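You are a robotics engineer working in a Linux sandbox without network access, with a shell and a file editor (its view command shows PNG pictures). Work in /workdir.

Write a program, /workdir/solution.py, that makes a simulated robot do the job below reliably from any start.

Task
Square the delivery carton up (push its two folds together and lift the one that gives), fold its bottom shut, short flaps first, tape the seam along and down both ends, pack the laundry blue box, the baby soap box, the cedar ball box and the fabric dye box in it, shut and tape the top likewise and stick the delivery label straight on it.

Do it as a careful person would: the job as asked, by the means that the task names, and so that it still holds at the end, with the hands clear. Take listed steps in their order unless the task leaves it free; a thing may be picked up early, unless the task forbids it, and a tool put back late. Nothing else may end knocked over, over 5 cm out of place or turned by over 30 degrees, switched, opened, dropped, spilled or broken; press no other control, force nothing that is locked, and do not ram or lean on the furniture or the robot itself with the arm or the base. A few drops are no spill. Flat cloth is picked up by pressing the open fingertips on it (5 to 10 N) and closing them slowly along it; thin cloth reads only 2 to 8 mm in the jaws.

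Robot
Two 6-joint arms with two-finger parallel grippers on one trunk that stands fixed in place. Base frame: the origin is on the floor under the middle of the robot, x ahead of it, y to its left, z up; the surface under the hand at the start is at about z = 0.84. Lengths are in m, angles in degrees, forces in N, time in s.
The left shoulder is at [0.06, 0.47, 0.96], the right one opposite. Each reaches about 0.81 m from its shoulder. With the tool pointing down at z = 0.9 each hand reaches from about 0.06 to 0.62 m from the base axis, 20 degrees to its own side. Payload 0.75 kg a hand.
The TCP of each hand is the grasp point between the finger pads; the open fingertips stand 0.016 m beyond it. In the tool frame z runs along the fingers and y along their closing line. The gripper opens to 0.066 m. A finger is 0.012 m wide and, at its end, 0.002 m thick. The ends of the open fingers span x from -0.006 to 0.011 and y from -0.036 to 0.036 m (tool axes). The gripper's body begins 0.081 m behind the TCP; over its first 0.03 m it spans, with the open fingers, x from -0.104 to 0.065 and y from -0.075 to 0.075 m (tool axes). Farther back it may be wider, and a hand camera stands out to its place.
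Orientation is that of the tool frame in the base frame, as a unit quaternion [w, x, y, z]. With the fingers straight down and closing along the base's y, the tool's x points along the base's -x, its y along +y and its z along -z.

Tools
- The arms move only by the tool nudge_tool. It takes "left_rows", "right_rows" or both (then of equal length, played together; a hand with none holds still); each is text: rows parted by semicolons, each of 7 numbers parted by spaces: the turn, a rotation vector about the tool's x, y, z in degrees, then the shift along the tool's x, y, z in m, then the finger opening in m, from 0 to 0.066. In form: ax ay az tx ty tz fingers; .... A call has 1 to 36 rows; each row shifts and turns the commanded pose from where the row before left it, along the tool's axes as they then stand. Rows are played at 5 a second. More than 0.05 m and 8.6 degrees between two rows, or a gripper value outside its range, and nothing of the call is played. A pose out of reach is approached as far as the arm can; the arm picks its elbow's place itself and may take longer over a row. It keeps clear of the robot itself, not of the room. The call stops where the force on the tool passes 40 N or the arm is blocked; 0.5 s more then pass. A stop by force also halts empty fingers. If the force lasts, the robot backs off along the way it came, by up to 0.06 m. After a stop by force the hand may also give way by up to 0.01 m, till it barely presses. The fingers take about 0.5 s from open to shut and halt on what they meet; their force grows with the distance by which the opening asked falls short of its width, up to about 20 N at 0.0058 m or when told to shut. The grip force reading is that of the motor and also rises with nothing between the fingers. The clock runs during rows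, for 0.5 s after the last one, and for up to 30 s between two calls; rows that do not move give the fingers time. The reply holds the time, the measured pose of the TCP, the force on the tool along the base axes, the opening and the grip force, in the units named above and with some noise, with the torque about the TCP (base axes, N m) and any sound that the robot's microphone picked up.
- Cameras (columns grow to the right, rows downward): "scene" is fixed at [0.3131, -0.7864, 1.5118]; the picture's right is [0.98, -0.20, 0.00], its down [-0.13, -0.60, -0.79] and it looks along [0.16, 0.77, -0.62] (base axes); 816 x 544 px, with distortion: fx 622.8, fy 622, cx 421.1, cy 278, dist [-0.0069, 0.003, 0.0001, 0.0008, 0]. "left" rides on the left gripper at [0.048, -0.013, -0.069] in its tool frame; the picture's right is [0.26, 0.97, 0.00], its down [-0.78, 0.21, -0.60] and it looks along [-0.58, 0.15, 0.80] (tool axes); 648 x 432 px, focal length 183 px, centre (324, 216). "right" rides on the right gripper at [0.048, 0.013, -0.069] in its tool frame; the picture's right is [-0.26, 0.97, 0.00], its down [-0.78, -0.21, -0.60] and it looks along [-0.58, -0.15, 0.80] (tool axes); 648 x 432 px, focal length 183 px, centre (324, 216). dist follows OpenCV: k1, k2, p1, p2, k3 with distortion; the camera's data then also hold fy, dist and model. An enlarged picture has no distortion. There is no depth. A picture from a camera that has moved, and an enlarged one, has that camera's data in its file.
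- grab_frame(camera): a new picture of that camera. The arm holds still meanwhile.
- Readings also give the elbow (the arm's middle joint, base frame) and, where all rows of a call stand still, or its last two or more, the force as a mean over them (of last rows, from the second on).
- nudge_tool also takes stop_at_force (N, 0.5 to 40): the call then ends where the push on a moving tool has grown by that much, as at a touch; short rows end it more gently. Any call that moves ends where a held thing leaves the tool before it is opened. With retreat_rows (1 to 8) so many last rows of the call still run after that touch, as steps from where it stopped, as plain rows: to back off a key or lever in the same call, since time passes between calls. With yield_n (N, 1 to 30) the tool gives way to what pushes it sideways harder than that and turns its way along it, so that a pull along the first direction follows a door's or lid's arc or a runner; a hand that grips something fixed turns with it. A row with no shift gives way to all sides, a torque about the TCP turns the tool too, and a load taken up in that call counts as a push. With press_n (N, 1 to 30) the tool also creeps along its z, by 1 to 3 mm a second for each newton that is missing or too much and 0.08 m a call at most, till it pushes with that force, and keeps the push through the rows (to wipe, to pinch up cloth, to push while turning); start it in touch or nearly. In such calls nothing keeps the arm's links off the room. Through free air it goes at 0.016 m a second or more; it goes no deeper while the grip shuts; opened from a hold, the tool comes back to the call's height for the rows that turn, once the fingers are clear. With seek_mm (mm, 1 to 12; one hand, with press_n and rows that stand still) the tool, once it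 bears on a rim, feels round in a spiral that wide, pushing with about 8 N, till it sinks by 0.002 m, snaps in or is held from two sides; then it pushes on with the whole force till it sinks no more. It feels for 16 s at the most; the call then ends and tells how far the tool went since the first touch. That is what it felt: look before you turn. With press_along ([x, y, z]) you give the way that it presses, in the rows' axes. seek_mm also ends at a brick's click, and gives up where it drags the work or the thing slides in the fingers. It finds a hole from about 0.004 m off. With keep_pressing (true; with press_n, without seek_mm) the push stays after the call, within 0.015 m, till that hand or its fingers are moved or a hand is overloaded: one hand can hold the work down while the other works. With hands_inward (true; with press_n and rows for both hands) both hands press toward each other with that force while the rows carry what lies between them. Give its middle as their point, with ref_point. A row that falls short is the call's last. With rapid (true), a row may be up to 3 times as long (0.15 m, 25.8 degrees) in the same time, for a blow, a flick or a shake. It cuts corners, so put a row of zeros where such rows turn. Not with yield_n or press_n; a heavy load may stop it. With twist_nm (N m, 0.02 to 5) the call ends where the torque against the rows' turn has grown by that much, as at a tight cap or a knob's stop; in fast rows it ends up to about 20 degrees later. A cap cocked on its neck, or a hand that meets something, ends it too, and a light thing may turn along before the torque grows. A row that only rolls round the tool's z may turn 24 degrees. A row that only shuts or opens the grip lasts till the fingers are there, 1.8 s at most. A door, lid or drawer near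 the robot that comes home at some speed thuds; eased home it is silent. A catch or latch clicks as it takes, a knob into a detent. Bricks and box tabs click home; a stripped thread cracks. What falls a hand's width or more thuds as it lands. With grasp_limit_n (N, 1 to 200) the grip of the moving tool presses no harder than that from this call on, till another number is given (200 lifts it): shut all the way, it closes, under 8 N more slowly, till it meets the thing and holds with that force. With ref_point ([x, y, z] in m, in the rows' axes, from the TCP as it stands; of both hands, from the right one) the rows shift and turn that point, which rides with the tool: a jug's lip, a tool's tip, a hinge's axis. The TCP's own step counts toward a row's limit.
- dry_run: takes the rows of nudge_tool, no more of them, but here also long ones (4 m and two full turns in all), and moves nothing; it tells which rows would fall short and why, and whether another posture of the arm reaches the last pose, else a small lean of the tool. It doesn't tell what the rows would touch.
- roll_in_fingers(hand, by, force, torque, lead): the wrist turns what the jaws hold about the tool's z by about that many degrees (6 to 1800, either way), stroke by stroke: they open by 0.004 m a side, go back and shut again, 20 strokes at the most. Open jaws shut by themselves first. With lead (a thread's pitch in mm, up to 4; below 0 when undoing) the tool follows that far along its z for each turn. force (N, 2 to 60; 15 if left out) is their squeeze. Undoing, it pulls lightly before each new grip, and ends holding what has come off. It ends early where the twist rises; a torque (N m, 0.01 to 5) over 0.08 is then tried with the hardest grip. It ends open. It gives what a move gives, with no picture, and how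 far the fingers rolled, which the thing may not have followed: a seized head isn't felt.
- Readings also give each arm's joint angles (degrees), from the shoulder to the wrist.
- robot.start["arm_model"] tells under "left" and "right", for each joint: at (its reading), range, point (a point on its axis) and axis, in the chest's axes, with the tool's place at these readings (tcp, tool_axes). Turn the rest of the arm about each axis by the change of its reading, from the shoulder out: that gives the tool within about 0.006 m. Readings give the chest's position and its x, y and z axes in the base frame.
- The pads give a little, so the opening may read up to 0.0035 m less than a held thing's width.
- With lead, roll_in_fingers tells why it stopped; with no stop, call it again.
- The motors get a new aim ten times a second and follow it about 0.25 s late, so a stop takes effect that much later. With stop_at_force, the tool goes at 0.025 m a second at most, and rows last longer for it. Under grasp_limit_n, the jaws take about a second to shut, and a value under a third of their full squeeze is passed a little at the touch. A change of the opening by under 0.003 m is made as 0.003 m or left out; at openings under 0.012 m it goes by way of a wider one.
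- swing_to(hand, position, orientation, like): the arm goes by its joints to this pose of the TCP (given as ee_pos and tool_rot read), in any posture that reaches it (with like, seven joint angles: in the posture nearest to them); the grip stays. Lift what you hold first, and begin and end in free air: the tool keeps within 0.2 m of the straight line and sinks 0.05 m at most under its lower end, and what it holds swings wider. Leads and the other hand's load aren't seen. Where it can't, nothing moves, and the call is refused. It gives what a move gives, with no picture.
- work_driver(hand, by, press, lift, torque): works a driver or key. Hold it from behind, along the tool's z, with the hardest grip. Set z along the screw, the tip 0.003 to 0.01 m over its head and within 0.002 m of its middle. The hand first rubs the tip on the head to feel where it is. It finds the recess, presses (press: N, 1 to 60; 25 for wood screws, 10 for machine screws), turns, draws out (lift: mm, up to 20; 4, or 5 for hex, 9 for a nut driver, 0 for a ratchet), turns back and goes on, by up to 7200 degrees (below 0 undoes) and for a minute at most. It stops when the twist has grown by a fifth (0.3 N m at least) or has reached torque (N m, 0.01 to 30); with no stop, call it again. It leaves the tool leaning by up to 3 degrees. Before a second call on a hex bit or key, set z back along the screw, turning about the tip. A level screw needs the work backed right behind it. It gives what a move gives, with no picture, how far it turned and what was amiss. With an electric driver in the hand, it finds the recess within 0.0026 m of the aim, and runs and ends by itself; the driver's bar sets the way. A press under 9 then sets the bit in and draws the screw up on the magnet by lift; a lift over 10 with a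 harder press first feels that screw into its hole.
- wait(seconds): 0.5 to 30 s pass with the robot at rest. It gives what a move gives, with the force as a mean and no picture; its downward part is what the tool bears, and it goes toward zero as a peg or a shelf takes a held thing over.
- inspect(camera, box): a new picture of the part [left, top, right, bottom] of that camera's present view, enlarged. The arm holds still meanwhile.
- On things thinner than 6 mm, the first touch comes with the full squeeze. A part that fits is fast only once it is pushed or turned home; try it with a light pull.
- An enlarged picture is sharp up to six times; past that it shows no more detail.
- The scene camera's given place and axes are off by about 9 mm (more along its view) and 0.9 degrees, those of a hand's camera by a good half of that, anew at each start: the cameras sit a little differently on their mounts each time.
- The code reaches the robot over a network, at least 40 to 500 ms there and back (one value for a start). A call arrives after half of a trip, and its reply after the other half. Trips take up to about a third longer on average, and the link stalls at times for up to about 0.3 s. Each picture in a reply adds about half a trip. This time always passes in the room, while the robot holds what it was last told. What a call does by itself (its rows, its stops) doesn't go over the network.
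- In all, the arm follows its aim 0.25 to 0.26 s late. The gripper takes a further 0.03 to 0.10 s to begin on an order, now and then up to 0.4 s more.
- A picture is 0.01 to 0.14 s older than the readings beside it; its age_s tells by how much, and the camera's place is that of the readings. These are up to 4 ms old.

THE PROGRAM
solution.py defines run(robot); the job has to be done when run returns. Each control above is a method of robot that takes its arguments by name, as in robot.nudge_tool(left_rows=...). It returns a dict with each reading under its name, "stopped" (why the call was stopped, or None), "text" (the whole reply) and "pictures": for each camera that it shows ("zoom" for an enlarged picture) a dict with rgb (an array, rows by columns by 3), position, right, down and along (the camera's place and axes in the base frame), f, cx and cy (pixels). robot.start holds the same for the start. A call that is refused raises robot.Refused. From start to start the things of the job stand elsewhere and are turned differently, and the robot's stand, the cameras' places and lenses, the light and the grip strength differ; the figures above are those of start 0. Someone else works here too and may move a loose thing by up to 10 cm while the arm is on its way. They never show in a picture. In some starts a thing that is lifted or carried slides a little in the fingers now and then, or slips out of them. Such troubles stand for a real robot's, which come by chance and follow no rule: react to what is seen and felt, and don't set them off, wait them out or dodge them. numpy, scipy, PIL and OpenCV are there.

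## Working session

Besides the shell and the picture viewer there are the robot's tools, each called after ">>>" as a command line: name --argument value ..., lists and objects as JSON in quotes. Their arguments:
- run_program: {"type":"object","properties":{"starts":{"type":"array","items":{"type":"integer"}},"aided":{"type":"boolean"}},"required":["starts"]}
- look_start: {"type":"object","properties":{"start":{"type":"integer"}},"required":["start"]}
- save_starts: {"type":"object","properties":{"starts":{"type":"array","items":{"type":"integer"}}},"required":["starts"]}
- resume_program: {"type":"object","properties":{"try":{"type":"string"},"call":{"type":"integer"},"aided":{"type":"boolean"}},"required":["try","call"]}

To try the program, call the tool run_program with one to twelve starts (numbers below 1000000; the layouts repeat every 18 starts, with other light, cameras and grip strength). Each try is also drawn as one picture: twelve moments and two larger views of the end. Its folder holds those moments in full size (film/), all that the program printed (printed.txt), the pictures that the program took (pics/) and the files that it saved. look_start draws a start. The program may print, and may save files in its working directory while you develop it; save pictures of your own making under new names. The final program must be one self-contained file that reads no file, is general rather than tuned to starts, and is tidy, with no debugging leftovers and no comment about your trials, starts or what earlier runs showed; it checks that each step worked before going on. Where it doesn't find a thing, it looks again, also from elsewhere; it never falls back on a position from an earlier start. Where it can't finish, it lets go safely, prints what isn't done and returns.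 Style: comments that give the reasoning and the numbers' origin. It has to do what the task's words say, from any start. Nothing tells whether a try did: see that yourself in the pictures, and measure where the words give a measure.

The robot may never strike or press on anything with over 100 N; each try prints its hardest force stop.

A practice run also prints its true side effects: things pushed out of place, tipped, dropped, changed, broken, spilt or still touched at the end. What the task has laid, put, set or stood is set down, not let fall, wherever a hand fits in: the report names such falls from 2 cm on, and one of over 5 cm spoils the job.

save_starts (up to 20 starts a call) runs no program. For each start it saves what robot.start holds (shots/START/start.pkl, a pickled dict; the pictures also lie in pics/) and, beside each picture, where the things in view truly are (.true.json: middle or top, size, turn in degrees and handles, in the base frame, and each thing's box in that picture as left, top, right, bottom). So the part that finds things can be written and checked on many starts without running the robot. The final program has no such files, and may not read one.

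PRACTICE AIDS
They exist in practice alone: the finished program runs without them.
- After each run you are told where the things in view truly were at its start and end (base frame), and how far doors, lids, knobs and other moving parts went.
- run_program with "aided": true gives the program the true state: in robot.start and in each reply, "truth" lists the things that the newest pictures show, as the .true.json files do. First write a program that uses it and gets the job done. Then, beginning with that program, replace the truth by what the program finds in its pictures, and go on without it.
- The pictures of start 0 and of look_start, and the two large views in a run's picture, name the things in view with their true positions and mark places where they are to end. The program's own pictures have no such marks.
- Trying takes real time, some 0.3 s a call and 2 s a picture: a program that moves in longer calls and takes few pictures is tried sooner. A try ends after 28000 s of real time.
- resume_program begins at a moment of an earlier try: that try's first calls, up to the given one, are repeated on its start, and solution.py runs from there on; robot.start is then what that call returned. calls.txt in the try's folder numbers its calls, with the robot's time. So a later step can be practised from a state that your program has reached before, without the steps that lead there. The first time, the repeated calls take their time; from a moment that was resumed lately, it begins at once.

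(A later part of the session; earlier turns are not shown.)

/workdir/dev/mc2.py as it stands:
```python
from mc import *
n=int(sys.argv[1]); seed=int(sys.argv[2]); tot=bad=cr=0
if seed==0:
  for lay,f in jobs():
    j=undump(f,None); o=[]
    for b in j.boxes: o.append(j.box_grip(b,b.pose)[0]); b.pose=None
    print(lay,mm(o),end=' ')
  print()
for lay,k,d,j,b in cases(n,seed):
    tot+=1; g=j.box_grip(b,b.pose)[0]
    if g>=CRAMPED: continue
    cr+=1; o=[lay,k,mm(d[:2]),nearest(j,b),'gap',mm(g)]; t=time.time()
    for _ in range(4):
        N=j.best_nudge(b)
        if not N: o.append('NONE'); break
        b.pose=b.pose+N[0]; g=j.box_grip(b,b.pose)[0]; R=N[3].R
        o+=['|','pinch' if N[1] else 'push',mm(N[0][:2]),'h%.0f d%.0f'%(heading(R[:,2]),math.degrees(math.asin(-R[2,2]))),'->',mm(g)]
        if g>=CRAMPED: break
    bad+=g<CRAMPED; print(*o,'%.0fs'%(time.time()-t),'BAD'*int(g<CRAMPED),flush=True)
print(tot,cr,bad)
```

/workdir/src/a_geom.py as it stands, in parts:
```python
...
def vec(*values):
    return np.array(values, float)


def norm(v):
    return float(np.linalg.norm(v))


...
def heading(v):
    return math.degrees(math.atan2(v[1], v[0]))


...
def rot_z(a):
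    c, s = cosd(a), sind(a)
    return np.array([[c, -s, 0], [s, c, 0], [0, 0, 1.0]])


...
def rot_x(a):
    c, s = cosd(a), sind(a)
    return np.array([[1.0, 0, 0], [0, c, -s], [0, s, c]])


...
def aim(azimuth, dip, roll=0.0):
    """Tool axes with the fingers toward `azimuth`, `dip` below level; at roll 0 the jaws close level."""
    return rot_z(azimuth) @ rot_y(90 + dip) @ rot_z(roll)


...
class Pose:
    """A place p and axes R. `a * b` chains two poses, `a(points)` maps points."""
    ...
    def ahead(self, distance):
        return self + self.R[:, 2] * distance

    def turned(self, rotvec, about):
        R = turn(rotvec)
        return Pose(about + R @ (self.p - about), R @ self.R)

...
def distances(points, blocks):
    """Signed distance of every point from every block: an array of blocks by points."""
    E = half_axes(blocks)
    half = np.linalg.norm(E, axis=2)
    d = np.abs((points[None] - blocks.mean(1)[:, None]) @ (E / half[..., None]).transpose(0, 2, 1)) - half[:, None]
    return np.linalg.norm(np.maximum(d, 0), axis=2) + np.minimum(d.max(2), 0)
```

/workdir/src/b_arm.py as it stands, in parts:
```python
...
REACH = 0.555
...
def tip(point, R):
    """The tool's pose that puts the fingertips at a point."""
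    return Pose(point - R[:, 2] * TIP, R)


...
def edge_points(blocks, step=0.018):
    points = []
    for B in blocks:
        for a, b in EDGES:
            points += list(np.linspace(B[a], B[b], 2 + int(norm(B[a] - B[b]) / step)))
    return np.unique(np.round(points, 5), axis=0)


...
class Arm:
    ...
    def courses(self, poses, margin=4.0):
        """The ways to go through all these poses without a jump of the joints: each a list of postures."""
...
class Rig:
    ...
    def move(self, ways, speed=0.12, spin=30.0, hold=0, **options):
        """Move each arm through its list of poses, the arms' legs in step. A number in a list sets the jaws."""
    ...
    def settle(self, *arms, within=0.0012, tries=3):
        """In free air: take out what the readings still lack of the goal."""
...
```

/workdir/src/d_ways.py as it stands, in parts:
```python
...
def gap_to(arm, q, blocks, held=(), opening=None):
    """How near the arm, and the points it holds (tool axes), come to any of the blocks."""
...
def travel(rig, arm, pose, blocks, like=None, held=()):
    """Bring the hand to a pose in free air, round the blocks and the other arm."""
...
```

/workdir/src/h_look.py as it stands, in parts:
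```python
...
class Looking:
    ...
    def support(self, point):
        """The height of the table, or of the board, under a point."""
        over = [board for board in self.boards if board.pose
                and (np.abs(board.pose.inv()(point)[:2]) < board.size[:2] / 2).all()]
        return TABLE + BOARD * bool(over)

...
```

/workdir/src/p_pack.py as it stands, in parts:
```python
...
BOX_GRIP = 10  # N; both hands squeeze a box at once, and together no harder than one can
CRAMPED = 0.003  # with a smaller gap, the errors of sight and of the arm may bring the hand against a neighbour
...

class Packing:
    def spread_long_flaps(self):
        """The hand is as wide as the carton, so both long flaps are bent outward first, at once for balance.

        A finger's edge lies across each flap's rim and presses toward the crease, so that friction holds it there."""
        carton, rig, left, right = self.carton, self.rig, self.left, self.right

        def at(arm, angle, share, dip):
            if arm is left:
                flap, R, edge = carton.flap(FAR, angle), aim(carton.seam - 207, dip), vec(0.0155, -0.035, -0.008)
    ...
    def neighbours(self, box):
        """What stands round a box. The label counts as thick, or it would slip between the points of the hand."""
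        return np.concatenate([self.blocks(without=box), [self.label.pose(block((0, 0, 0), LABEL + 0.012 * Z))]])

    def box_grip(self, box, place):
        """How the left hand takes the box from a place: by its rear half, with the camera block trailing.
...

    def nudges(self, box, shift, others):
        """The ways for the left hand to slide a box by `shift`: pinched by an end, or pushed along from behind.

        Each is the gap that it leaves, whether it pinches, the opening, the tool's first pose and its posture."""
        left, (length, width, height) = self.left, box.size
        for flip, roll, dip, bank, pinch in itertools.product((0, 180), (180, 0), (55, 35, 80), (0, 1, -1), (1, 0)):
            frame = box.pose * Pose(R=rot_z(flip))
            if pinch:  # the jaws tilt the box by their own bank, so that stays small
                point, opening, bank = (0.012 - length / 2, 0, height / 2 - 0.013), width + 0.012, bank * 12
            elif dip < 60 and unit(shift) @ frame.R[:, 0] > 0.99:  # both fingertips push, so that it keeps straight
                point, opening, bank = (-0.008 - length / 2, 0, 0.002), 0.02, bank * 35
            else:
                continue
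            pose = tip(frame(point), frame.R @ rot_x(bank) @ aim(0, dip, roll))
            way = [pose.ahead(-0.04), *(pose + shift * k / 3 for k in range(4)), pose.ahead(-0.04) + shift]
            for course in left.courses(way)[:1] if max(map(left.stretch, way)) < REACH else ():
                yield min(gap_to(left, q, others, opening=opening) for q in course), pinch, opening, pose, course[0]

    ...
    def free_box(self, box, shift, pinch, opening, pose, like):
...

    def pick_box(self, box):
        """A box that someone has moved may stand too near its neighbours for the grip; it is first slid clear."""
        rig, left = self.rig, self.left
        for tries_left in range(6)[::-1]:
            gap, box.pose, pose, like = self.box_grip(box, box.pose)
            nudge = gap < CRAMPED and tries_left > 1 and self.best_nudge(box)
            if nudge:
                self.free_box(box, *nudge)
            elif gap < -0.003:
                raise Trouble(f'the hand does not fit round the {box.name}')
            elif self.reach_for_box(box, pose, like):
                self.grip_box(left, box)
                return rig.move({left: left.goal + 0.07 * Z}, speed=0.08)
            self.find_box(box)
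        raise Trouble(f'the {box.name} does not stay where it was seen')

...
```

```bash
cd /workdir; cat > /tmp/e3.py <<'E'
s=open('src/p_pack.py').read()
a=s.index('    def nudges(self, box, shift, others):'); b=s.index('    def pick_box(self, box):')
s=s[:a]+'''    def nudges(self, box):
        """Small moves of a box: the hand's shift, its opening, its possible first poses, and the box's poses."""
        place, (length, width, height) = box.pose, box.size
        pinches = [place * Pose(R=rot_z(flip)) * tip(vec(0.012 - length / 2, 0, height / 2 - 0.013),
                                                     rot_x(bank) @ aim(0, dip, roll))
                   for flip, roll, dip, bank in itertools.product((0, 180), (180, 0), (55, 35, 80), (0, 12, -12))]
        for far, angle in itertools.product((0.03, 0.06), range(0, 360, 45)):
            shift = place.R @ rot_z(angle) @ X * far
            yield shift, width + 0.012, pinches, [place + shift * share for share in np.linspace(0, 1, 7)]
        for side, off in itertools.product(range(0, 360, 90), (0, 0.6, -0.6)):
            inward = place.R @ rot_z(side) @ X
            point = rot_z(side) @ vec(-1, off, 0) * box.size / 2
            pokes = [tip(place(point) - 0.008 * inward, aim(heading(inward) + swerve, dip, roll))
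                     for swerve, dip, roll in itertools.product((0, 35, -35, 65, -65), (50, 35), (180, 0))]
            for far, angle in itertools.product((0.025, 0.045), (0, 40, -40)):
                shift = rot_z(angle) @ inward * far
                yield shift + 0.005 * inward, 0.0, pokes, pushed(box, point, shift)

    def best_nudge(self, box):
        """The nudge that frees a hemmed-in box; if none does, the one that brings its near end farthest out."""
        left, others, options = self.left, self.neighbours(box), []
        outline = edge_points(box.parts, 0.01)
        outline = outline[outline[:, 2] > 0]
        for shift, opening, starts, places in self.nudges(box):
            gaps = [distances(place(outline), others).min() for place in places]
            foot = places[-1](box.parts[0] * 0.4)
            if (min(gaps) < min(gaps[0], 0.004) - 0.003 or foot[:, 0].min() < self.table_edge + 0.02
                    or any(self.support(point) != self.support(box.pose.p) for point in foot)):
                continue
            for pose in starts:
                way = [pose, pose + shift, pose + shift / 2, pose.ahead(-0.04), pose.ahead(-0.04) + shift]
                like = max(map(left.stretch, way)) < REACH and next((
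                    course[3] for course in left.courses(way)
                    if all(gap_to(left, q, others, opening=opening) > CRAMPED for q in course)), None)
                if isinstance(like, np.ndarray):
                    room, place, *_ = self.box_grip(box, places[-1])
                    out = distances(place([(-box.size[0] / 2, 0, 0.03)]), others).min()
                    merit = min(room, 0.008) - 0.02 * norm(shift) + 0.002 * bool(opening) if room > CRAMPED else out - 1
                    options.append((merit, shift, opening, pose, like, places[-1]))
                    break
        return max(options, key=lambda option: option[0])[1:] if options else None

    def nudge_box(self, box, shift, opening, pose, like, place):
        rig, left = self.rig, self.left
        self.travel(left, pose.ahead(-0.04), opening, like)
        rig.move({left: pose.ahead(-0.02)}, speed=0.06)
        rig.settle(left)
        rig.move({left: pose}, speed=0.04)
        if opening:
            rig.move({left: 0.0}, hold=5, grasp_limit_n=BOX_GRIP)
        rig.move({left: [pose + shift, opening, pose.ahead(-0.04) + shift]}, speed=0.04)
        box.pose = place

'''+s[b:]
s=s.replace("self.free_box(box, *nudge)","self.nudge_box(box, *nudge)")
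s=s.replace('''class Packing:
''','''def pushed(box, point, shift, steps=6):
    """The poses of a box while a fingertip that does not slip takes a point of it along.

    It rubs at its four corners, so the farther the push misses its middle, the more it turns."""
    poses = [box.pose]
    for _ in range(steps):
        lever = poses[-1].R @ point
        spin = np.cross(lever, shift / steps) / (lever @ lever + norm(box.size[:2] / 2) ** 2)
        poses.append(poses[-1].turned(np.degrees(spin), poses[-1](point)) + shift / steps)
    return poses


class Packing:
''')
open('src/p_pack.py','w').write(s)
E
python3 /tmp/e3.py; sed -i "s/b.pose=b.pose+N\[0\]; g=/y=heading((b.pose.inv()*N[4]).R[:,0]); b.pose=N[4]; g=/; s/R=N\[3\].R/R=N[2].R/; s/mm(N\[0\]\[:2\]),/mm(N[0][:2]),'y%.0f'%y,/" dev/mc2.py; cd dev; (timeout 570 python3 mc2.py 4 0 > /tmp/o0.txt &  timeout 570 python3 mc2.py 5 1 > /tmp/o1.txt; wait); tail -n +2 /tmp/o0.txt; cat /tmp/o1.txt
```

```text
1 0 [ 50 -22] (16, 'baby') gap -5 | pinch [-21  22] y0 h-75 d53 -> 13 3s 
3 0 [ 52 -20] (17, 'baby') gap -5 | pinch [-21  21] y-0 h-73 d53 -> 13 6s 
5 1 [49 22] (22, 'feeder') gap -6 | pinch [-60   0] y-0 h40 d74 -> 9 4s 
5 0 [ 68 -15] (7, 'feeder') gap -5 | push [ 0 50] y-0 h25 d50 -> 7 4s 
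11 0 [ 51 -55] (7, 'baby') gap -6 | push [-17 -24] y16 h-91 d50 -> -6 | pinch [-15  58] y-0 h-75 d35 -> 8 5s 
12 1 [43 -3] (30, 'feeder') gap -5 | push [-29 -39] y20 h-25 d50 -> 5 4s 
13 0 [ 54 -33] (11, 'baby') gap -6 | pinch [-21  21] y0 h-82 d34 -> 11 3s 
13 0 [ 52 -60] (8, 'baby') gap -8 | push [-16 -24] y16 h-91 d50 -> -6 | pinch [-16  58] y0 h-75 d35 -> 8 4s 
14 1 [57 28] (17, 'feeder') gap -6 | push [-30 -39] y26 h-91 d35 -> -5 | pinch [-28  11] y-0 h-49 d53 -> 7 7s 
14 0 [ 56 -43] (13, 'baby') gap -7 | push [-30 -39] y30 h-91 d50 -> -6 | pinch [17 58] y-0 h-62 d55 -> -5 | pinch [-14  26] y-0 h-62 d55 -> 9 7s 
14 1 [55 -1] (18, 'feeder') gap -5 | push [-30 -39] y12 h-26 d50 -> 2 | push [21 20] y-15 h-55 d50 -> -6 | push [-18 -23] y14 h-59 d50 -> 1 | push [21 20] y-15 h-55 d50 -> -5 5s BAD
16 0 [-29 -11] (14, 'cedar') gap -2 | pinch [30 -1] y0 h-142 d74 -> 13 4s 
16 0 [-27 -23] (12, 'baby') gap 0 | pinch [30 -1] y0 h87 d80 -> 11 3s 
17 1 [-13 -37] (29, 'fabric') gap 2 | pinch [ 1 60] y-0 h-91 d55 -> 6 2s 
17 1 [28 14] (39, 'feeder') gap -4 | push [-16 -24] y6 h-56 d50 -> 4 4s 
72 15 1
0 1 [ 38 -12] (30, 'feeder') gap -5 | push [-16 -25] y6 h-54 d50 -> 5 3s 
0 1 [-30 -10] (12, 'fabric') gap -6 | pinch [21 22] y0 h-138 d74 -> 10 2s 
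1 1 [  0 -50] (43, 'fabric') gap 3 | pinch [ 2 60] y0 h-75 d53 -> 9 1s 
1 1 [55 49] (12, 'feeder') gap -6 | push [-30 -39] y26 h-92 d50 -> -4 | pinch [-25  55] y-0 h-74 d34 -> 11 7s 
2 1 [-33   9] (9, 'fabric') gap -4 | push [ 16 -24] y-14 h-91 d35 -> 0 | pinch [15 58] y-0 h-105 d80 -> 8 6s 
3 1 [ 25 -43] (44, 'feeder') gap -4 | pinch [-21  21] y0 h-40 d74 -> 4 2s 
3 1 [39 -9] (29, 'feeder') gap -5 | pinch [-43  42] y0 h41 d74 -> 7 5s 
3 0 [ 57 -50] (12, 'feeder') gap -7 | push [-1 50] y13 h26 d50 -> -5 | pinch [-26  15] y-0 h-76 d55 -> 13 10s 
5 1 [-20  48] (21, 'cedar') gap 2 | pinch [21 21] y-0 h90 d80 -> 8 9s 
5 1 [-35   0] (7, 'fabric') gap -5 | push [ 16 -24] y-14 h-25 d50 -> 0 | pinch [ 7 29] y-0 h-104 d80 -> 6 5s 
6 1 [-23  80] (17, 'cedar') gap 2 | pinch [30  0] y0 h41 d74 -> 11 9s 
7 1 [32 33] (34, 'feeder') gap -5 | pinch [ 1 60] y0 h-91 d35 -> 11 5s 
7 1 [ 10 -47] (52, 'fabric') gap 2 | pinch [ 1 60] y0 h-74 d53 -> 5 2s 
8 0 [-25 -21] (14, 'baby') gap 1 | pinch [30  0] y0 h91 d80 -> 12 3s 
12 1 [ 51 -18] (21, 'feeder') gap -5 | push [-16 -24] y11 h-55 d50 -> -4 | push [30  5] y-11 h-55 d50 -> -8 NONE 3s BAD
12 1 [ 61 -13] (12, 'feeder') gap -6 | push [-16 -24] y11 h-55 d35 -> -6 | push [21 20] y-15 h-25 d50 -> -11 | push [-18 -23] y11 h-29 d50 -> -6 | push [22 19] y-15 h-29 d50 -> -15 4s BAD
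13 1 [-30 -18] (14, 'fabric') gap -2 | pinch [22 21] y0 h-141 d74 -> 9 2s 
13 1 [33 10] (35, 'feeder') gap -5 | push [-30 -39] y12 h-56 d50 -> 6 5s 
13 1 [43 24] (25, 'feeder') gap -6 | push [-30 -39] y12 h-56 d50 -> 6 4s 
14 0 [ 56 -34] (13, 'baby') gap -5 | pinch [-21  22] y-0 h-75 d53 -> 10 3s 
14 1 [-14  40] (26, 'cedar') gap 3 | pinch [ 21 -22] y0 h-91 d55 -> 8 5s 
14 1 [-33   0] (9, 'fabric') gap -4 | push [ 28 -40] y-20 h-26 d50 -> 2 | pinch [-12  28] y0 h-95 d53 -> 0 | pinch [22 56] y0 h-95 d53 -> 8 6s 
15 0 [-35  17] (7, 'cedar') gap -2 | push [16 24] y12 h91 d50 -> 9 5s 
16 1 [37 24] (29, 'feeder') gap -6 | push [-31 -38] y26 h-93 d50 -> 6 5s 
16 1 [-13 -50] (32, 'fabric') gap 1 | pinch [ 3 60] y0 h-93 d80 -> 8 1s 
17 1 [46 35] (21, 'feeder') gap -5 | push [-29 -39] y12 h-56 d50 -> 5 3s 
17 1 [54 59] (13, 'feeder') gap -5 | push [-29 -39] y26 h-91 d50 -> -4 | pinch [-28  10] y0 h-81 d53 -> 11 7s 
90 27 2
```

```bash
cd /workdir; ls; ls dev dev/state | head -120; wc -l src/*.py
```

```text
dev
pics
runs
shots
solution.py
src
start0
dev:
__pycache__
aid.py
build.py
cal1.py
cal2.py
cal3.py
cal4.py
cal5.py
cal6.py
cal7.py
casts.py
chk.py
drv.py
dry.py
ed.py
exp_lip.py
expo.py
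fast.py
gh.py
h.py
job.py
kin.py
lat.py
lib.py
lid.py
lint.py
mc.py
mc2.py
mont.py
obs.pkl
p.sh
rec.py
rect.py
search1.py
search2.py
search3.py
show.py
state
sum.py
sysid.py
t1.py
tapes.py
tints.py
tp.py
tr.py
tv.py
two.py
tx.py
vis.py

dev/state:
bent.pkl
cand_133.py
creased.pkl
end.pkl
flipped.pkl
folds.pkl
good_127.py
gun1.pkl
gun_deep.pkl
gun_hang.pkl
gun_open.pkl
half.pkl
held.pkl
labelled.pkl
lheld.pkl
longs.pkl
longs120.pkl
longs120b.pkl
near.pkl
packed.pkl
pinch.pkl
ready.pkl
shorts.pkl
shorts120.pkl
shorts2.pkl
shorts3.pkl
spread.pkl
sq105.pkl
sq110.pkl
sq45.pkl
square.pkl
stood.pkl
stood120.pkl
surveyed14.pkl
surveyed6.pkl
tape1.pkl
tape2.pkl
tape3.pkl
tape_flat.pkl
tape_flat2.pkl
tape_flat3.pkl
taped.pkl
tcreased.pkl
tlid.pkl
top.pkl
tshorts.pkl
ttaped.pkl
turned.pkl
wedge.pkl
   176 src/a_geom.py
   364 src/b_arm.py
   124 src/c_things.py
    80 src/d_ways.py
   224 src/e_see.py
    96 src/f_calibrate.py
   320 src/h_look.py
   108 src/l_square.py
   164 src/m_close.py
   368 src/n_tape.py
    93 src/o_turn.py
   284 src/p_pack.py
    78 src/q_label.py
   165 src/z_job.py
  2644 total
```

```bash
cd /workdir; cat src/p_pack.py
```

```text
from o_turn import *
# ---------------------------------------------------------------- packing

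SPREAD = -39  # where the long flaps rest after spreading
LEAN = 22  # the right hand holds a box leaning this far along it, so that its camera block fits in the carton
BOX_GRIP = 10  # N; both hands squeeze a box at once, and together no harder than one can
CRAMPED = 0.003  # with a smaller gap, the errors of sight and of the arm may bring the hand against a neighbour
FLOOR = 2 * CARD - LID


def right_grip(box):
    """The right tool in a box's axes: deep and near the middle, so that it keeps the box if that slides a little."""
    return tip(vec(0.009, 0, box.size[2] / 2 - 0.021), aim(180, 90 - LEAN))


def pushed(box, point, shift, steps=6):
    """The poses of a box while a fingertip that does not slip takes a point of it along.

    It rubs at its four corners, so the farther the push misses its middle, the more it turns."""
    poses = [box.pose]
    for _ in range(steps):
        lever = poses[-1].R @ point
        spin = np.cross(lever, shift / steps) / (lever @ lever + norm(box.size[:2] / 2) ** 2)
        poses.append(poses[-1].turned(np.degrees(spin), poses[-1](point)) + shift / steps)
    return poses


class Packing:
    def spread_long_flaps(self):
        """The hand is as wide as the carton, so both long flaps are bent outward first, at once for balance.

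        A finger's edge lies across each flap's rim and presses toward the crease, so that friction holds it there."""
        carton, rig, left, right = self.carton, self.rig, self.left, self.right

        def at(arm, angle, share, dip):
            if arm is left:
                flap, R, edge = carton.flap(FAR, angle), aim(carton.seam - 207, dip), vec(0.0155, -0.035, -0.008)
            else:
                flap, R, edge = carton.flap(NEAR, angle), aim(carton.seam - 90, 58), vec(0.0155, 0, -0.008)
            pose = Pose(flap((-0.082 * arm.side, FLAP, -CARD / 2)) - R @ edge, R)
            force = flap.R @ vec(0, -np.interp(-angle, (20, 65), (5, 1)), 0.76 * crease_force(-angle))
            return arm.pressing(pose, force * share)

        dip = next((dip for dip in range(50, 32, -3) if left.stretch(at(left, -45, 1, dip)) < REACH), 32)
        inward = {arm: carton.pose.R[:, 1] * arm.side for arm in rig.arms}
        for arm in (right, left):
            self.travel(arm, at(arm, 0, 0, dip) + 0.025 * Z + 0.004 * inward[arm], OPEN)
        self.carton_stays()
        rig.settle(*rig.arms)
        rig.move({arm: at(arm, 0, 0, dip) + 0.003 * Z for arm in rig.arms}, speed=0.04)
        rig.move({arm: [at(arm, angle, 1, dip) for angle in sweep(0, -58)] for arm in rig.arms}, speed=0.05)
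        self.dwell()
        rig.move({arm: [at(arm, angle, 0, dip) + 0.004 * Z for angle in sweep(-58, -30)]
                  + [at(arm, -30, 0, dip) + 0.03 * Z] for arm in rig.arms}, speed=0.08)
        carton.flaps[TOP, [FAR, NEAR]] = SPREAD

    def is_spread(self):
        return self.carton.flaps[TOP, [FAR, NEAR]].max() < SPREAD + 11

    def neighbours(self, box):
        """What stands round a box. The label counts as thick, or it would slip between the points of the hand."""
        return np.concatenate([self.blocks(without=box), [self.label.pose(block((0, 0, 0), LABEL + 0.012 * Z))]])

    def box_grip(self, box, place):
        """How the left hand takes the box from a place: by its rear half, with the camera block trailing.

        Returns the gap that this leaves, the box's pose with its rear toward the hand, the tool's, and the posture."""
        left, others, options = self.left, self.neighbours(box), []
        overhead = distances(np.concatenate([place(edge_points(box.parts)) + z * Z for z in (0.03, 0.05)]), others)
        for flip, dip, skew, bank in itertools.product((0, 180), (50, 45, 55), (0, 8, -8, 16, -16), (0, 8, -8)):
            frame = place * Pose(R=rot_z(flip))
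            pose = tip(frame((-0.014, 0, box.size[2] / 2 - 0.021)), frame.R @ rot_x(bank) @ aim(skew, dip, 180))
            way = [pose + z * Z for z in (0.07, 0.045, 0.02, 0)]
            for course in left.courses(way)[:1]:
                gap = min(overhead.min(), *(gap_to(left, q, others, opening=OPEN) for q in course))
                options.append((1000 * min(gap, 0.01) - abs(skew) / 6 - abs(bank) / 3 - abs(dip - 50) / 6
                                - 500 * max(0, max(map(left.stretch, way)) - REACH), gap, frame, pose, course[0]))
        return max(options, key=lambda option: option[0])[1:] if options else (-1, place, None, None)

    def nudges(self, box):
        """Small moves of a box: the hand's shift, its opening, its possible first poses, and the box's poses."""
        place, (length, width, height) = box.pose, box.size
        pinches = [place * Pose(R=rot_z(flip)) * tip(vec(0.012 - length / 2, 0, height / 2 - 0.013),
                                                     rot_x(bank) @ aim(0, dip, roll))
                   for flip, roll, dip, bank in itertools.product((0, 180), (180, 0), (55, 35, 80), (0, 12, -12))]
        for far, angle in itertools.product((0.03, 0.06), range(0, 360, 45)):
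            shift = place.R @ rot_z(angle) @ X * far
            yield shift, width + 0.012, pinches, [place + shift * share for share in np.linspace(0, 1, 7)]
        for side, off in itertools.product(range(0, 360, 90), (0, 0.6, -0.6)):
            inward = place.R @ rot_z(side) @ X
            point = rot_z(side) @ vec(-1, off, 0) * box.size / 2
            pokes = [tip(place(point) - 0.008 * inward, aim(heading(inward) + swerve, dip, roll))
                     for swerve, dip, roll in itertools.product((0, 35, -35, 65, -65), (50, 35), (180, 0))]
            for far, angle in itertools.product((0.025, 0.045), (0, 40, -40)):
                shift = rot_z(angle) @ inward * far
                yield shift + 0.005 * inward, 0.0, pokes, pushed(box, point, shift)

    def best_nudge(self, box):
        """The nudge that frees a hemmed-in box; if none does, the one that brings its near end farthest out."""
        left, others, options = self.left, self.neighbours(box), []
        outline = edge_points(box.parts, 0.01)
        outline = outline[outline[:, 2] > 0]
        for shift, opening, starts, places in self.nudges(box):
            gaps = [distances(place(outline), others).min() for place in places]
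            foot = places[-1](box.parts[0] * 0.4)
            if (min(gaps) < min(gaps[0], 0.004) - 0.003 or foot[:, 0].min() < self.table_edge + 0.02
                    or any(self.support(point) != self.support(box.pose.p) for point in foot)):
                continue
            for pose in starts:
                way = [pose, pose + shift, pose + shift / 2, pose.ahead(-0.04), pose.ahead(-0.04) + shift]
                like = max(map(left.stretch, way)) < REACH and next((
                    course[3] for course in left.courses(way)
                    if all(gap_to(left, q, others, opening=opening) > CRAMPED for q in course)), None)
                if isinstance(like, np.ndarray):
                    room, place, *_ = self.box_grip(box, places[-1])
                    out = distances(place([(-box.size[0] / 2, 0, 0.03)]), others).min()
                    merit = min(room, 0.008) - 0.02 * norm(shift) + 0.002 * bool(opening) if room > CRAMPED else out - 1
                    options.append((merit, shift, opening, pose, like, places[-1]))
                    break
        return max(options, key=lambda option: option[0])[1:] if options else None

    def nudge_box(self, box, shift, opening, pose, like, place):
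        rig, left = self.rig, self.left
        self.travel(left, pose.ahead(-0.04), opening, like)
        rig.move({left: pose.ahead(-0.02)}, speed=0.06)
        rig.settle(left)
        rig.move({left: pose}, speed=0.04)
        if opening:
            rig.move({left: 0.0}, hold=5, grasp_limit_n=BOX_GRIP)
        rig.move({left: [pose + shift, opening, pose.ahead(-0.04) + shift]}, speed=0.04)
        box.pose = place

    def pick_box(self, box):
        """A box that someone has moved may stand too near its neighbours for the grip; it is first slid clear."""
        rig, left = self.rig, self.left
        for tries_left in range(6)[::-1]:
            gap, box.pose, pose, like = self.box_grip(box, box.pose)
            nudge = gap < CRAMPED and tries_left > 1 and self.best_nudge(box)
            if nudge:
                self.nudge_box(box, *nudge)
            elif gap < -0.003:
                raise Trouble(f'the hand does not fit round the {box.name}')
            elif self.reach_for_box(box, pose, like):
                self.grip_box(left, box)
                return rig.move({left: left.goal + 0.07 * Z}, speed=0.08)
            self.find_box(box)
        raise Trouble(f'the {box.name} does not stay where it was seen')

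    def reach_for_box(self, box, pose, like):
        """Bring the open jaws round a box. Tells whether it was still there, as seen twice on the way down."""
        rig, left, grip = self.rig, self.left, box.pose.inv() * pose
        self.travel(left, pose + 0.07 * Z, OPEN, like)
        if not self.stays(box, left):
            return False
        pose = box.pose * grip
        rig.move({left: pose + 0.03 * Z}, speed=0.1)
        rig.settle(left)
        there = self.stays(box, left, 0.006)
        rig.move({left: pose + 0.07 * Z * (not there)}, speed=0.05)
        return there

    def grip_box(self, arm, box):
        self.rig.move({arm: 0.0}, hold=5, grasp_limit_n=BOX_GRIP)
        if abs(arm.opening - box.size[1]) > 0.008:
            self.rig.move({arm: OPEN})
            raise Trouble(f'the {box.name} is not between the jaws')
        if box.holder:
            self.let_go(box)
        self.carry(arm, box, 0.06)

    def find_box(self, box):
        """Look for a box that has been moved, or has fallen and may have rolled onto another side."""
        views, near = [], box.pose.p
        for swerve in (0, 35, -35):
            views = views[-1:] + [self.watch(self.left, vec(*near[:2], TABLE), 0.3, swerve, 60)]
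            views.insert(0, self.shot('scene'))
            near = spot(views, box.colours, box.pose.p[:2] - 0.2, box.pose.p[:2] + 0.2, TABLE + 0.03, 0.04)
            tries = [Thing(box.name, box.colours, size) for size in (box.size, box.size[[0, 2, 1]])]
            before, box.pose = box.pose, None
            scores = [self.search(it, views, Pose(vec(*near[:2], self.support(near) + it.size[2] / 2)), 0.024,
                                  range(0, 180, 15)) for it in tries]
            box.pose = before
            if max(scores):
                vars(box).update(vars(tries[int(scores[1] > scores[0] + 0.05)]))
                return
        raise Trouble(f'the {box.name} was not found')

    def handing_place(self, box):
        """Where both hands reach the box: as near the open carton's middle as can be, in case it falls."""
        carton, blocks = self.carton, self.blocks()

        def reaches(arm, way):
            return max(map(arm.stretch, way)) < REACH and any(gap_to(arm, course[0], blocks) > 0.025
                                                              for course in arm.courses(way))

        for along, across, pitch, toward in itertools.product(
                np.arange(0.03, 0.2, 0.015), (0.015, 0.04), (-10, 0, 12, 25, 40), (-85, -78, -95, -65)):
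            height = HINGE[1] + FLAP + 0.05 + box.size[0] / 2 * sind(abs(pitch))
            place = Pose(carton.pose((along, across, height)), rot_z(toward) @ rot_y(pitch))
            take = place * right_grip(box)
            if reaches(self.left, [place * box.in_hand.inv()]) and reaches(self.right, [take, take.ahead(-0.06)]):
                return place
        self.put_box_back(box)

    def put_box_back(self, box):
        self.set_down(box, box.pose, OPEN)
        raise Trouble(f'the {box.name} did not sit well in the left hand')

    def hand_over(self, box):
        """Only the right arm reaches down into the carton, so it takes the box from the left hand."""
        rig, left, right = self.rig, self.left, self.right
        for _ in range(3):
            place, before = self.handing_place(box), box.in_hand
            self.travel(left, place * before.inv())
            rig.settle(left)
            self.travel(right, (place * right_grip(box)).ahead(-0.06), OPEN, like=vec(60, 0, 90, 0, 90, 10))
            if self.see_held(box, self.shots('left', 'right')) and norm(turn_of(before.R.T @ box.in_hand.R)) < 12:
                break
            self.see_held(box, [self.watch(right, place.p, 0.25, 20, 20), *self.shots('left', 'scene')])
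        else:
            self.put_box_back(box)
        take = left.pose * box.in_hand * right_grip(box)
        rig.move({right: take.ahead(-0.035)}, speed=0.06)
        rig.settle(right)
        rig.move({right: take}, speed=0.04)
        self.grip_box(right, box)
        rig.move({left: [OPEN, left.goal - box.pose.R[:, 0] * 0.05, left.goal - box.pose.R[:, 0] * 0.13 + 0.03 * Z]})

    def stow(self, box, end, side):
        """Set the box down in a quarter of the carton. The hand leans toward the middle both ways."""
        carton, rig, right = self.carton, self.rig, self.right

        def at(x, y, height):
            """However the box has swung in the jaws, the hand keeps its lean; the lowest corner is at that height."""
            R = rot_x(18 * side) @ rot_z(90 + 90 * end) @ right_grip(box).R
            corners = box.in_hand(box.parts[0]) @ R.T
            foot = vec(*corners.mean(0)[:2], corners[:, 2].min())
            return carton.pose * Pose(vec(x * end, y * side, FLOOR + height) - foot, R)

        self.travel(right, at(0.04, 0.02, 0.1), like=vec(40, 0, 90, 0, 90, -13 + 90 * end))
        self.carton_stays()
        self.see_held(box, self.shots('right', 'left'))
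        way = [at(0.04, 0.02, 0.1), at(0.046, 0.027, 0.05)]
        rig.move({right: way[1]}, speed=0.08)
        rig.settle(right)
        # If the arm is held back, the box stands on one that has fallen in; there is room for that under the lid.
        for y, height in ((0.031, 0.025), (0.034, 0.006)):
            rig.move({right: at(0.046, y, height)}, speed=0.04)
            if right.pose.p[2] > right.goal.p[2] + 0.007:
                rig.move({right: right.pose - 0.002 * Z}, speed=0.04)
                break
        self.let_go(box)
        rig.move({right: float(box.size[1] + 0.008)}, hold=2)
        rig.move({right: way[::-1]}, speed=0.08)

    def pack(self, box, end, side):
        if not box.holder:
            self.pick_box(box)
        if box.holder is self.left:
            self.hand_over(box)
        self.stow(box, end, side)
        self.account_for(box)

    def account_for(self, box):
        """After a box has left the hands: it is in the carton, and needs no place any more, or else on the table."""
        for arm in self.rig.arms:
            self.rig.move({arm: OPEN}, grasp_limit_n=200)
        if self.is_packed(box):
            box.pose = None
        else:
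            self.find_box(box)

    def is_packed(self, box):
        """Whether a fifth of a box's top, by its colour, shows within the carton from above."""
        carton = self.carton
        points = carton.pose([(x, y, FLOOR + 0.03) for x in np.arange(-0.1, 0.101, 0.005)
                              for y in np.arange(-0.065, 0.066, 0.005)])
        for swerve in (None, 0, 40):
            view = self.shot('right') if swerve is None else self.watch(self.right, carton.pose.p, 0.26, swerve, 78)
            shown = view.shows(points, box.colours, carton.blocks())
            print('packed', box.name, (shown > 0.5).sum() * 0.005 ** 2 / (box.size[0] * box.size[1]))
            if (shown > 0.5).sum() * 0.005 ** 2 > box.size[0] * box.size[1] / 5:
                return True
        return False
```

```bash
cd /workdir; cat src/z_job.py; cat src/d_ways.py; cat dev/mc2.py; cat dev/mc.py
```

```text
from q_label import *
# ---------------------------------------------------------------- the job


class Job(Looking, Squaring, Closing, Taping, Turning, Packing, Labelling):
    def __init__(self, robot):
        self.robot, self.rig = robot, Rig(robot)
        self.left, self.right = self.rig.arms
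        self.held = {'left': (), 'right': ()}
        self.carton = self.gun_home = None
        self.strips, self.in_one_piece = 0, False  # how often the present seam has been taped, and how the last time
        self.lane, self.steer = LANES[0], np.zeros(3)
        self.gun = Thing('tape gun', ['red', 'tape'], (0.306, 0.125, 0.058), GUN_BLOCKS, GUN_SHAPE, HANDLE)
        self.boxes = [Thing(name, [colour], size) for name, colour, size in GOODS]
        self.label, self.feeder = Thing('label', ['white'], LABEL), Thing('label feeder', ['dark'], FEEDER)
        self.boards = [board_named('tape gun board', 0.16), board_named('goods board', 0.22)]
        # Till the table has been surveyed, the hands keep 0.1 m above it, and clear of its far side.
        self.room = np.array([PLATFORM, span((0.2, 1.1), (-0.9, 0.9), (0.7, TABLE + 0.1)),
                              span((0.68, 1.1), (-0.9, 0.9), (0.7, 1.3))])

    def work_place(self, upright):
        """Where both hands reach the standing carton best, between the two boards (from a search over the moves)."""
        right, left = self.boards[0].blocks()[..., 1].max(), self.boards[1].blocks()[..., 1].min()
        if upright:
            x = self.table_edge + 0.065
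            y = min(max(-0.12 - 0.5 * (x - 0.335), right + 0.2), left - 0.145)
            return Pose((x, y, TABLE + LID), rot_z(np.interp(x, (0.335, 0.435), (134, 130))))
        # On its open flaps it tips easily, so it goes as far onto the table as the left hand can follow.
        x = max(0.375, min(self.table_edge + 0.095, 0.415), self.table_edge + 0.06)
        y = min(max(-0.155, right + 0.155), left - 0.15)
        return Pose((x, y, TABLE + HINGE[0] + FLAP), rot_z(np.interp(x, (0.39, 0.43), (121, 118))))

    def steps(self):
        """Per step: what it is, how it is done, how to tell that it is done, and whether the carton stands upright
        for it (None as long as it is too limp to be slid back to its place)."""
        def bent(least, *walls):
            return lambda: self.carton.flaps[TOP, list(walls)].min() > least

        def packing(box, end, side):
            return f'pack the {box.name}', lambda: self.pack(box, end, side), lambda: not box.pose, True

        return [
            ('open the flat carton', self.square_up, lambda: self.carton.shear >= OPENED, None),
            ('square the carton up', self.square_up, lambda: not self.carton.lies, None),
            ('fold the short bottom flaps', self.fold_short_flaps, bent(55, LEFT, RIGHT), None),
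            ('crease the short bottom flaps', self.crease_short_flaps, bent(CREASED, LEFT, RIGHT), None),
            ('fold the long bottom flaps', self.fold_long_flaps, bent(45, FAR, NEAR), False),
            ('tape the bottom', lambda: self.tape(self.boards[0].pose.p[1] - 0.16), self.is_taped, False),
            ('turn the carton over', lambda: self.turn_over(self.work_place(True)), self.is_turned, False),
            ('spread the long top flaps', self.spread_long_flaps, self.is_spread, True),
            *map(packing, self.boxes, (1, -1, 1, -1), (-1, -1, 1, 1)),
            ('fold the short top flaps', self.fold_short_flaps, bent(55, LEFT, RIGHT), True),
            ('fold the long top flaps', self.fold_long_flaps_over_goods, bent(42, FAR, NEAR), True),
            ('tape the top', lambda: self.tape(self.gun_home.p[1]), self.is_taped, True),
            ('put the tape gun back', self.put_gun_back, self.is_gun_back, None),
            ('stick the label on', self.put_label, self.is_labelled, True),
        ]

    def square_up(self):
        if self.carton.shear < OPENED:
            self.open_tube()
        else:
            self.stand_tube(self.work_place(False))

    def achieve(self, goal, act, reached, upright):
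        for _ in range(6):
            if upright is not None and not any(arm.load for arm in self.rig.arms):
                place = self.work_place(upright)
                off = place.inv() * self.carton.pose
                if norm(off.p[:2]) > 0.015 or abs(heading(off.R[:, 0])) > 5:
                    self.attempt('slide the carton back', lambda: self.shift_carton(place))
            self.attempt(goal, act)
            if reached():
                return
            print(f'! {goal}: not yet')
        raise Trouble(f'six tries to {goal} failed')

    def attempt(self, goal, act):
        """Do something once, get clear if it goes wrong, and see what has become of the carton."""
        before = self.carton.copy()
        try:
            act()
        except (Trouble, self.robot.Refused) as trouble:
            print(f'! {goal}: {trouble}')
            self.troubled()
            self.recover()
        if not self.carton.lies:
            self.carton.come_to_rest()
        if before.lies:
            self.see_carton(before, lying(place_of(before), 2))
        elif before.flaps[BOTTOM, NEAR] == self.carton.flaps[BOTTOM, NEAR]:
            self.see_carton(before)
        else:
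            self.see_carton()  # its outline does not tell which end is up

    def recover(self):
        """Draw the hands back, look for what has slipped out of them, and lay the gun down for a fresh grip."""
        for _ in range(5):
            try:
                fallen = [thing for thing in (self.gun, *self.boxes) if thing.holder and thing.holder.has_lost_load()]
                for thing in fallen:
                    self.let_go(thing)
                if self.gun.holder:
                    self.draw_back(self.right)  # the left hand holds the carton against the tape's pull till then
                self.draw_back(*[arm for arm in self.rig.arms if arm is not self.gun.holder])
                for thing in fallen:
                    self.find_gun() if thing is self.gun else self.account_for(thing)
                if self.gun.holder:
                    self.show_gun()
                    self.lay_gun(self.gun.pose.p[1])
                return
            except (Trouble, self.robot.Refused) as trouble:
                print(f'! get clear: {trouble}')
                self.troubled()
        raise Trouble('the hands cannot get clear')

    def draw_back(self, *arms):
        """Hands that push against each other give way together, or one would shove the carton off the table."""
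        empty, ways = [arm for arm in arms if not len(self.held[arm.name])], {}
        for arm in empty:
            arm.load = None
        if empty:
            self.rig.move({arm: (arm.pose, max(arm.grip, 0.03)) for arm in empty})
        for arm, back in itertools.product(arms, (0, 0.02, 0.05)):
            up = 0.13 if self.gun.holder is arm else 0.06  # far enough for the tape to tear off
            way = [arm.pose.ahead(-back / 2) + 0.01 * Z, arm.pose.ahead(-back) + up * Z]
            if arm.courses([arm.pose] + way, 1.0):
                ways[arm] = way
        if ways:
            self.rig.move(ways, speed=0.04 if self.gun.holder else 0.08)

    def clear_away(self):
        """Put down what the hands still hold, and fold both arms up."""
        try:
            for box in self.boxes:
                if box.holder is self.left:
                    self.set_down(box, box.pose, OPEN)
                elif box.holder:
                    self.stow(box, 0, 1)
            if self.gun_home and not self.is_gun_back():
                self.put_gun_back()
        except (Trouble, self.robot.Refused) as trouble:
            print(f'Not everything is back in its place, because {trouble}.')
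            self.recover()
        for arm in self.rig.arms:
            self.rest(arm)

    def troubled(self):
        pass


def run(robot):
    job = Job(robot)
    steps = job.steps()
    try:
        job.survey()
        while steps:
            job.achieve(*steps[0])
            del steps[0]
    except Exception as trouble:  # whatever has gone wrong, the hands still have to let go
        print(f'Stopped, because {trouble}. Not done: {", ".join(step[0] for step in steps)}.')
    try:
        job.clear_away()
    except Exception as trouble:
        print(f'The arms are not folded up, because {trouble}.')
from c_things import *
# ---------------------------------------------------------------- ways through the room


def gap_to(arm, q, blocks, held=(), opening=None):
    """How near the arm, and the points it holds (tool axes), come to any of the blocks."""
    joints, tool = arm.frames(q)
    elbow, wrist = joints[2][0], joints[4][0]
    apart = distances(np.array([tool.p, wrist, (elbow + wrist) / 2]), blocks).min(1)
    near = blocks[apart < (0.35 if len(held) else 0.2)]
    if not len(near):
        return 0.06
    hand = np.concatenate([arm.points(tool, opening), tool(np.reshape(held, (-1, 3)))])
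    # The forearm and the wrist count as a chain of balls.
    chain = np.concatenate([np.linspace(elbow, wrist, 9), np.linspace(wrist, tool.ahead(-0.13).p, 3)])
    radius = np.r_[[0.05], [0.035] * 5, [0.05] * 4, 0.04, 0.035]
    return min(distances(hand, near).min(), (distances(chain, near) - radius).min(), 0.06)


def find_way(arm, start, end, blocks, held, clear):
    """Joint postures from start to end, such that the straight joint moves between them are free."""
    ends = [(q, arm.forward(q), min(clear, gap_to(arm, q, blocks, held) - 0.003)) for q in (start, end)]
    farthest = max([REACH] + [arm.stretch(pose) + 0.002 for _, pose, _ in ends])
    reach = vec(0.6, 0.6, 0.45, 0.2, 0.22, 0.11) * math.pi / 180  # how far a degree of each joint moves the hand

    def free(a, b):
        count = 2 + int(np.abs(a - b) @ reach / 0.02)
        for k in sorted(range(1, count), key=lambda k: -(k & -k)):
            q = a + (b - a) * k / count
            # From a tight place at either end, the gap has to widen along the way.
            need = min([clear] + [gap + 6 * clear * (np.abs(q - at) @ reach) for at, _, gap in ends])
            if gap_to(arm, q, blocks, held) < need:
                return False
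        # swing_to refuses a way that strays 0.2 m from the straight line or sinks 0.05 m under its ends.
        p, r = arm.forward(a).p, arm.forward(b).p
        between = [(k, arm.forward(a + (b - a) * k).p) for k in (0.25, 0.5, 0.75)]
        return all(norm(m - p - (r - p) * k) < 0.17 and m[2] > min(p[2], r[2]) - 0.035 for k, m in between)

    if free(start, end):
        return [end]
    # Postures drawn back and up from each end, then ever more scattered ones, are tried as stations.
    random = np.random.default_rng(round(clear * 1000))
    trees = [[(start, [])], [(end, [])]]
    for attempt in range(400):
        side = attempt % 2
        root, path = trees[side][random.integers(len(trees[side])) if attempt > 12 else 0]
        pose = arm.forward(root)
        if attempt < 12:
            back, up = ((0.06, 0.06), (0, 0.1), (0.1, 0), (0.1, 0.15), (0, 0.22), (0.2, 0.2))[attempt // 2]
            q = arm.posture(pose.ahead(-back) + up * Z, root)
        else:
            q = arm.posture(pose + random.normal(0, 0.07, 3) + 0.05 * Z, root)
            if q is not None and attempt % 4 > 1:
                q = q + (trees[1 - side][0][0] - q) * vec(1, 0, 0, 1, 1, 1) * random.random(6)
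        if (q is None or len(path) > 2 or arm.stretch(arm.forward(q)) > farthest
                or gap_to(arm, q, blocks, held) < clear or not free(root, q)):
            continue
        trees[side].append((q, path + [q]))
        for other, rest in sorted(trees[1 - side], key=lambda node: len(node[1]))[:8]:
            if free(q, other):
                first, second = (path + [q], rest) if side == 0 else (rest, path + [q])
                return first + second[::-1] + [end]
    return None


def travel(rig, arm, pose, blocks, like=None, held=()):
    """Bring the hand to a pose in free air, round the blocks and the other arm."""
    other = rig.arms[arm is rig.left]
    blocks = np.concatenate([blocks, other.solid(other.q)])
    postures = arm.postures(pose, 2.0)
    if like is not None:
        postures = sorted(postures, key=lambda q: np.abs(q - like).sum())[:1]
    postures.sort(key=lambda q: np.abs(q - arm.q).sum())
    for clear, end in itertools.product((0.025, 0.015, 0.008, 0.004), postures):
        way = find_way(arm, arm.q, end, blocks, held, clear)
        if way:
            for q in way:
                rig.swing(arm, q)
            return
    raise Trouble(f'the {arm.name} hand has no free way to {pose.p.round(3)}')
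from mc import *
n=int(sys.argv[1]); seed=int(sys.argv[2]); tot=bad=cr=0
if seed==0:
  for lay,f in jobs():
    j=undump(f,None); o=[]
    for b in j.boxes: o.append(j.box_grip(b,b.pose)[0]); b.pose=None
    print(lay,mm(o),end=' ')
  print()
for lay,k,d,j,b in cases(n,seed):
    tot+=1; g=j.box_grip(b,b.pose)[0]
    if g>=CRAMPED: continue
    cr+=1; o=[lay,k,mm(d[:2]),nearest(j,b),'gap',mm(g)]; t=time.time()
    for _ in range(4):
        N=j.best_nudge(b)
        if not N: o.append('NONE'); break
        y=heading((b.pose.inv()*N[4]).R[:,0]); b.pose=N[4]; g=j.box_grip(b,b.pose)[0]; R=N[2].R
        o+=['|','pinch' if N[1] else 'push',mm(N[0][:2]),'y%.0f'%y,'h%.0f d%.0f'%(heading(R[:,2]),math.degrees(math.asin(-R[2,2]))),'->',mm(g)]
        if g>=CRAMPED: break
    bad+=g<CRAMPED; print(*o,'%.0fs'%(time.time()-t),'BAD'*int(g<CRAMPED),flush=True)
print(tot,cr,bad)
"""moved boxes: how often is the grip blocked?"""
from job import *
import copy
def jobs():
    seen={}
    for f in sorted(glob.glob('/workdir/runs/1[123]*/before_pack1.pkl')):
        seen[int(f.split('start')[1].split('/')[0])%18]=f
    return sorted(seen.items())
def cases(n,seed=0):
    rng=np.random.default_rng(seed)
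    for lay,f in jobs():
        j=undump(f,None); j.left.grip=OPEN; poses=[b.pose for b in j.boxes]
        for c in range(n):
            k=int(rng.integers(4))
            for i,b in enumerate(j.boxes): b.pose=poses[i] if i>=k else None
            b=j.boxes[k]
            while True:
                d=rot_z(rng.uniform(0,360))@X*rng.uniform(.03,.1); b.pose=poses[k]+d
                pts=b.pose(edge_points(b.parts,.006)); o=np.concatenate([t.blocks() for t in (j.carton,j.feeder,*j.boxes) if t.pose and t is not b])
                if distances(pts,o).min()>.005 and j.support(b.pose.p)>TABLE: break
            yield lay,k,d,j,b
def nearest(j,b):
    pts=b.pose(edge_points(b.parts,.006))
    return min((round(distances(pts,t.blocks()).min()*1000),getattr(t,'name','carton').split()[-1 if t is j.feeder else 0]) for t in (j.carton,j.feeder,*j.boxes) if t.pose and t is not b)
if __name__=='__main__':
    G=[];t=time.time()
    for lay,k,d,j,b in cases(6):
        try: pose,q=j.box_grip(b)
        except Trouble as e: print(lay,k,mm(d),e); continue
        L=j.left; o=j.blocks(without=b); g=min(gap_to(L,L.posture(pose+z*Z,q),o) for z in (0,.035,.07)); G.append(g)
        if g<.005 or L.stretch(pose)>REACH: print(lay,k,mm(d[:2]),'gap',mm(g),'stretch',mm(L.stretch(pose)),nearest(j,b))
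    G=np.array(G); print(len(G),(G<0).mean(),(G<.003).mean(),(G<.005).mean(),(time.time()-t)/len(G))
```

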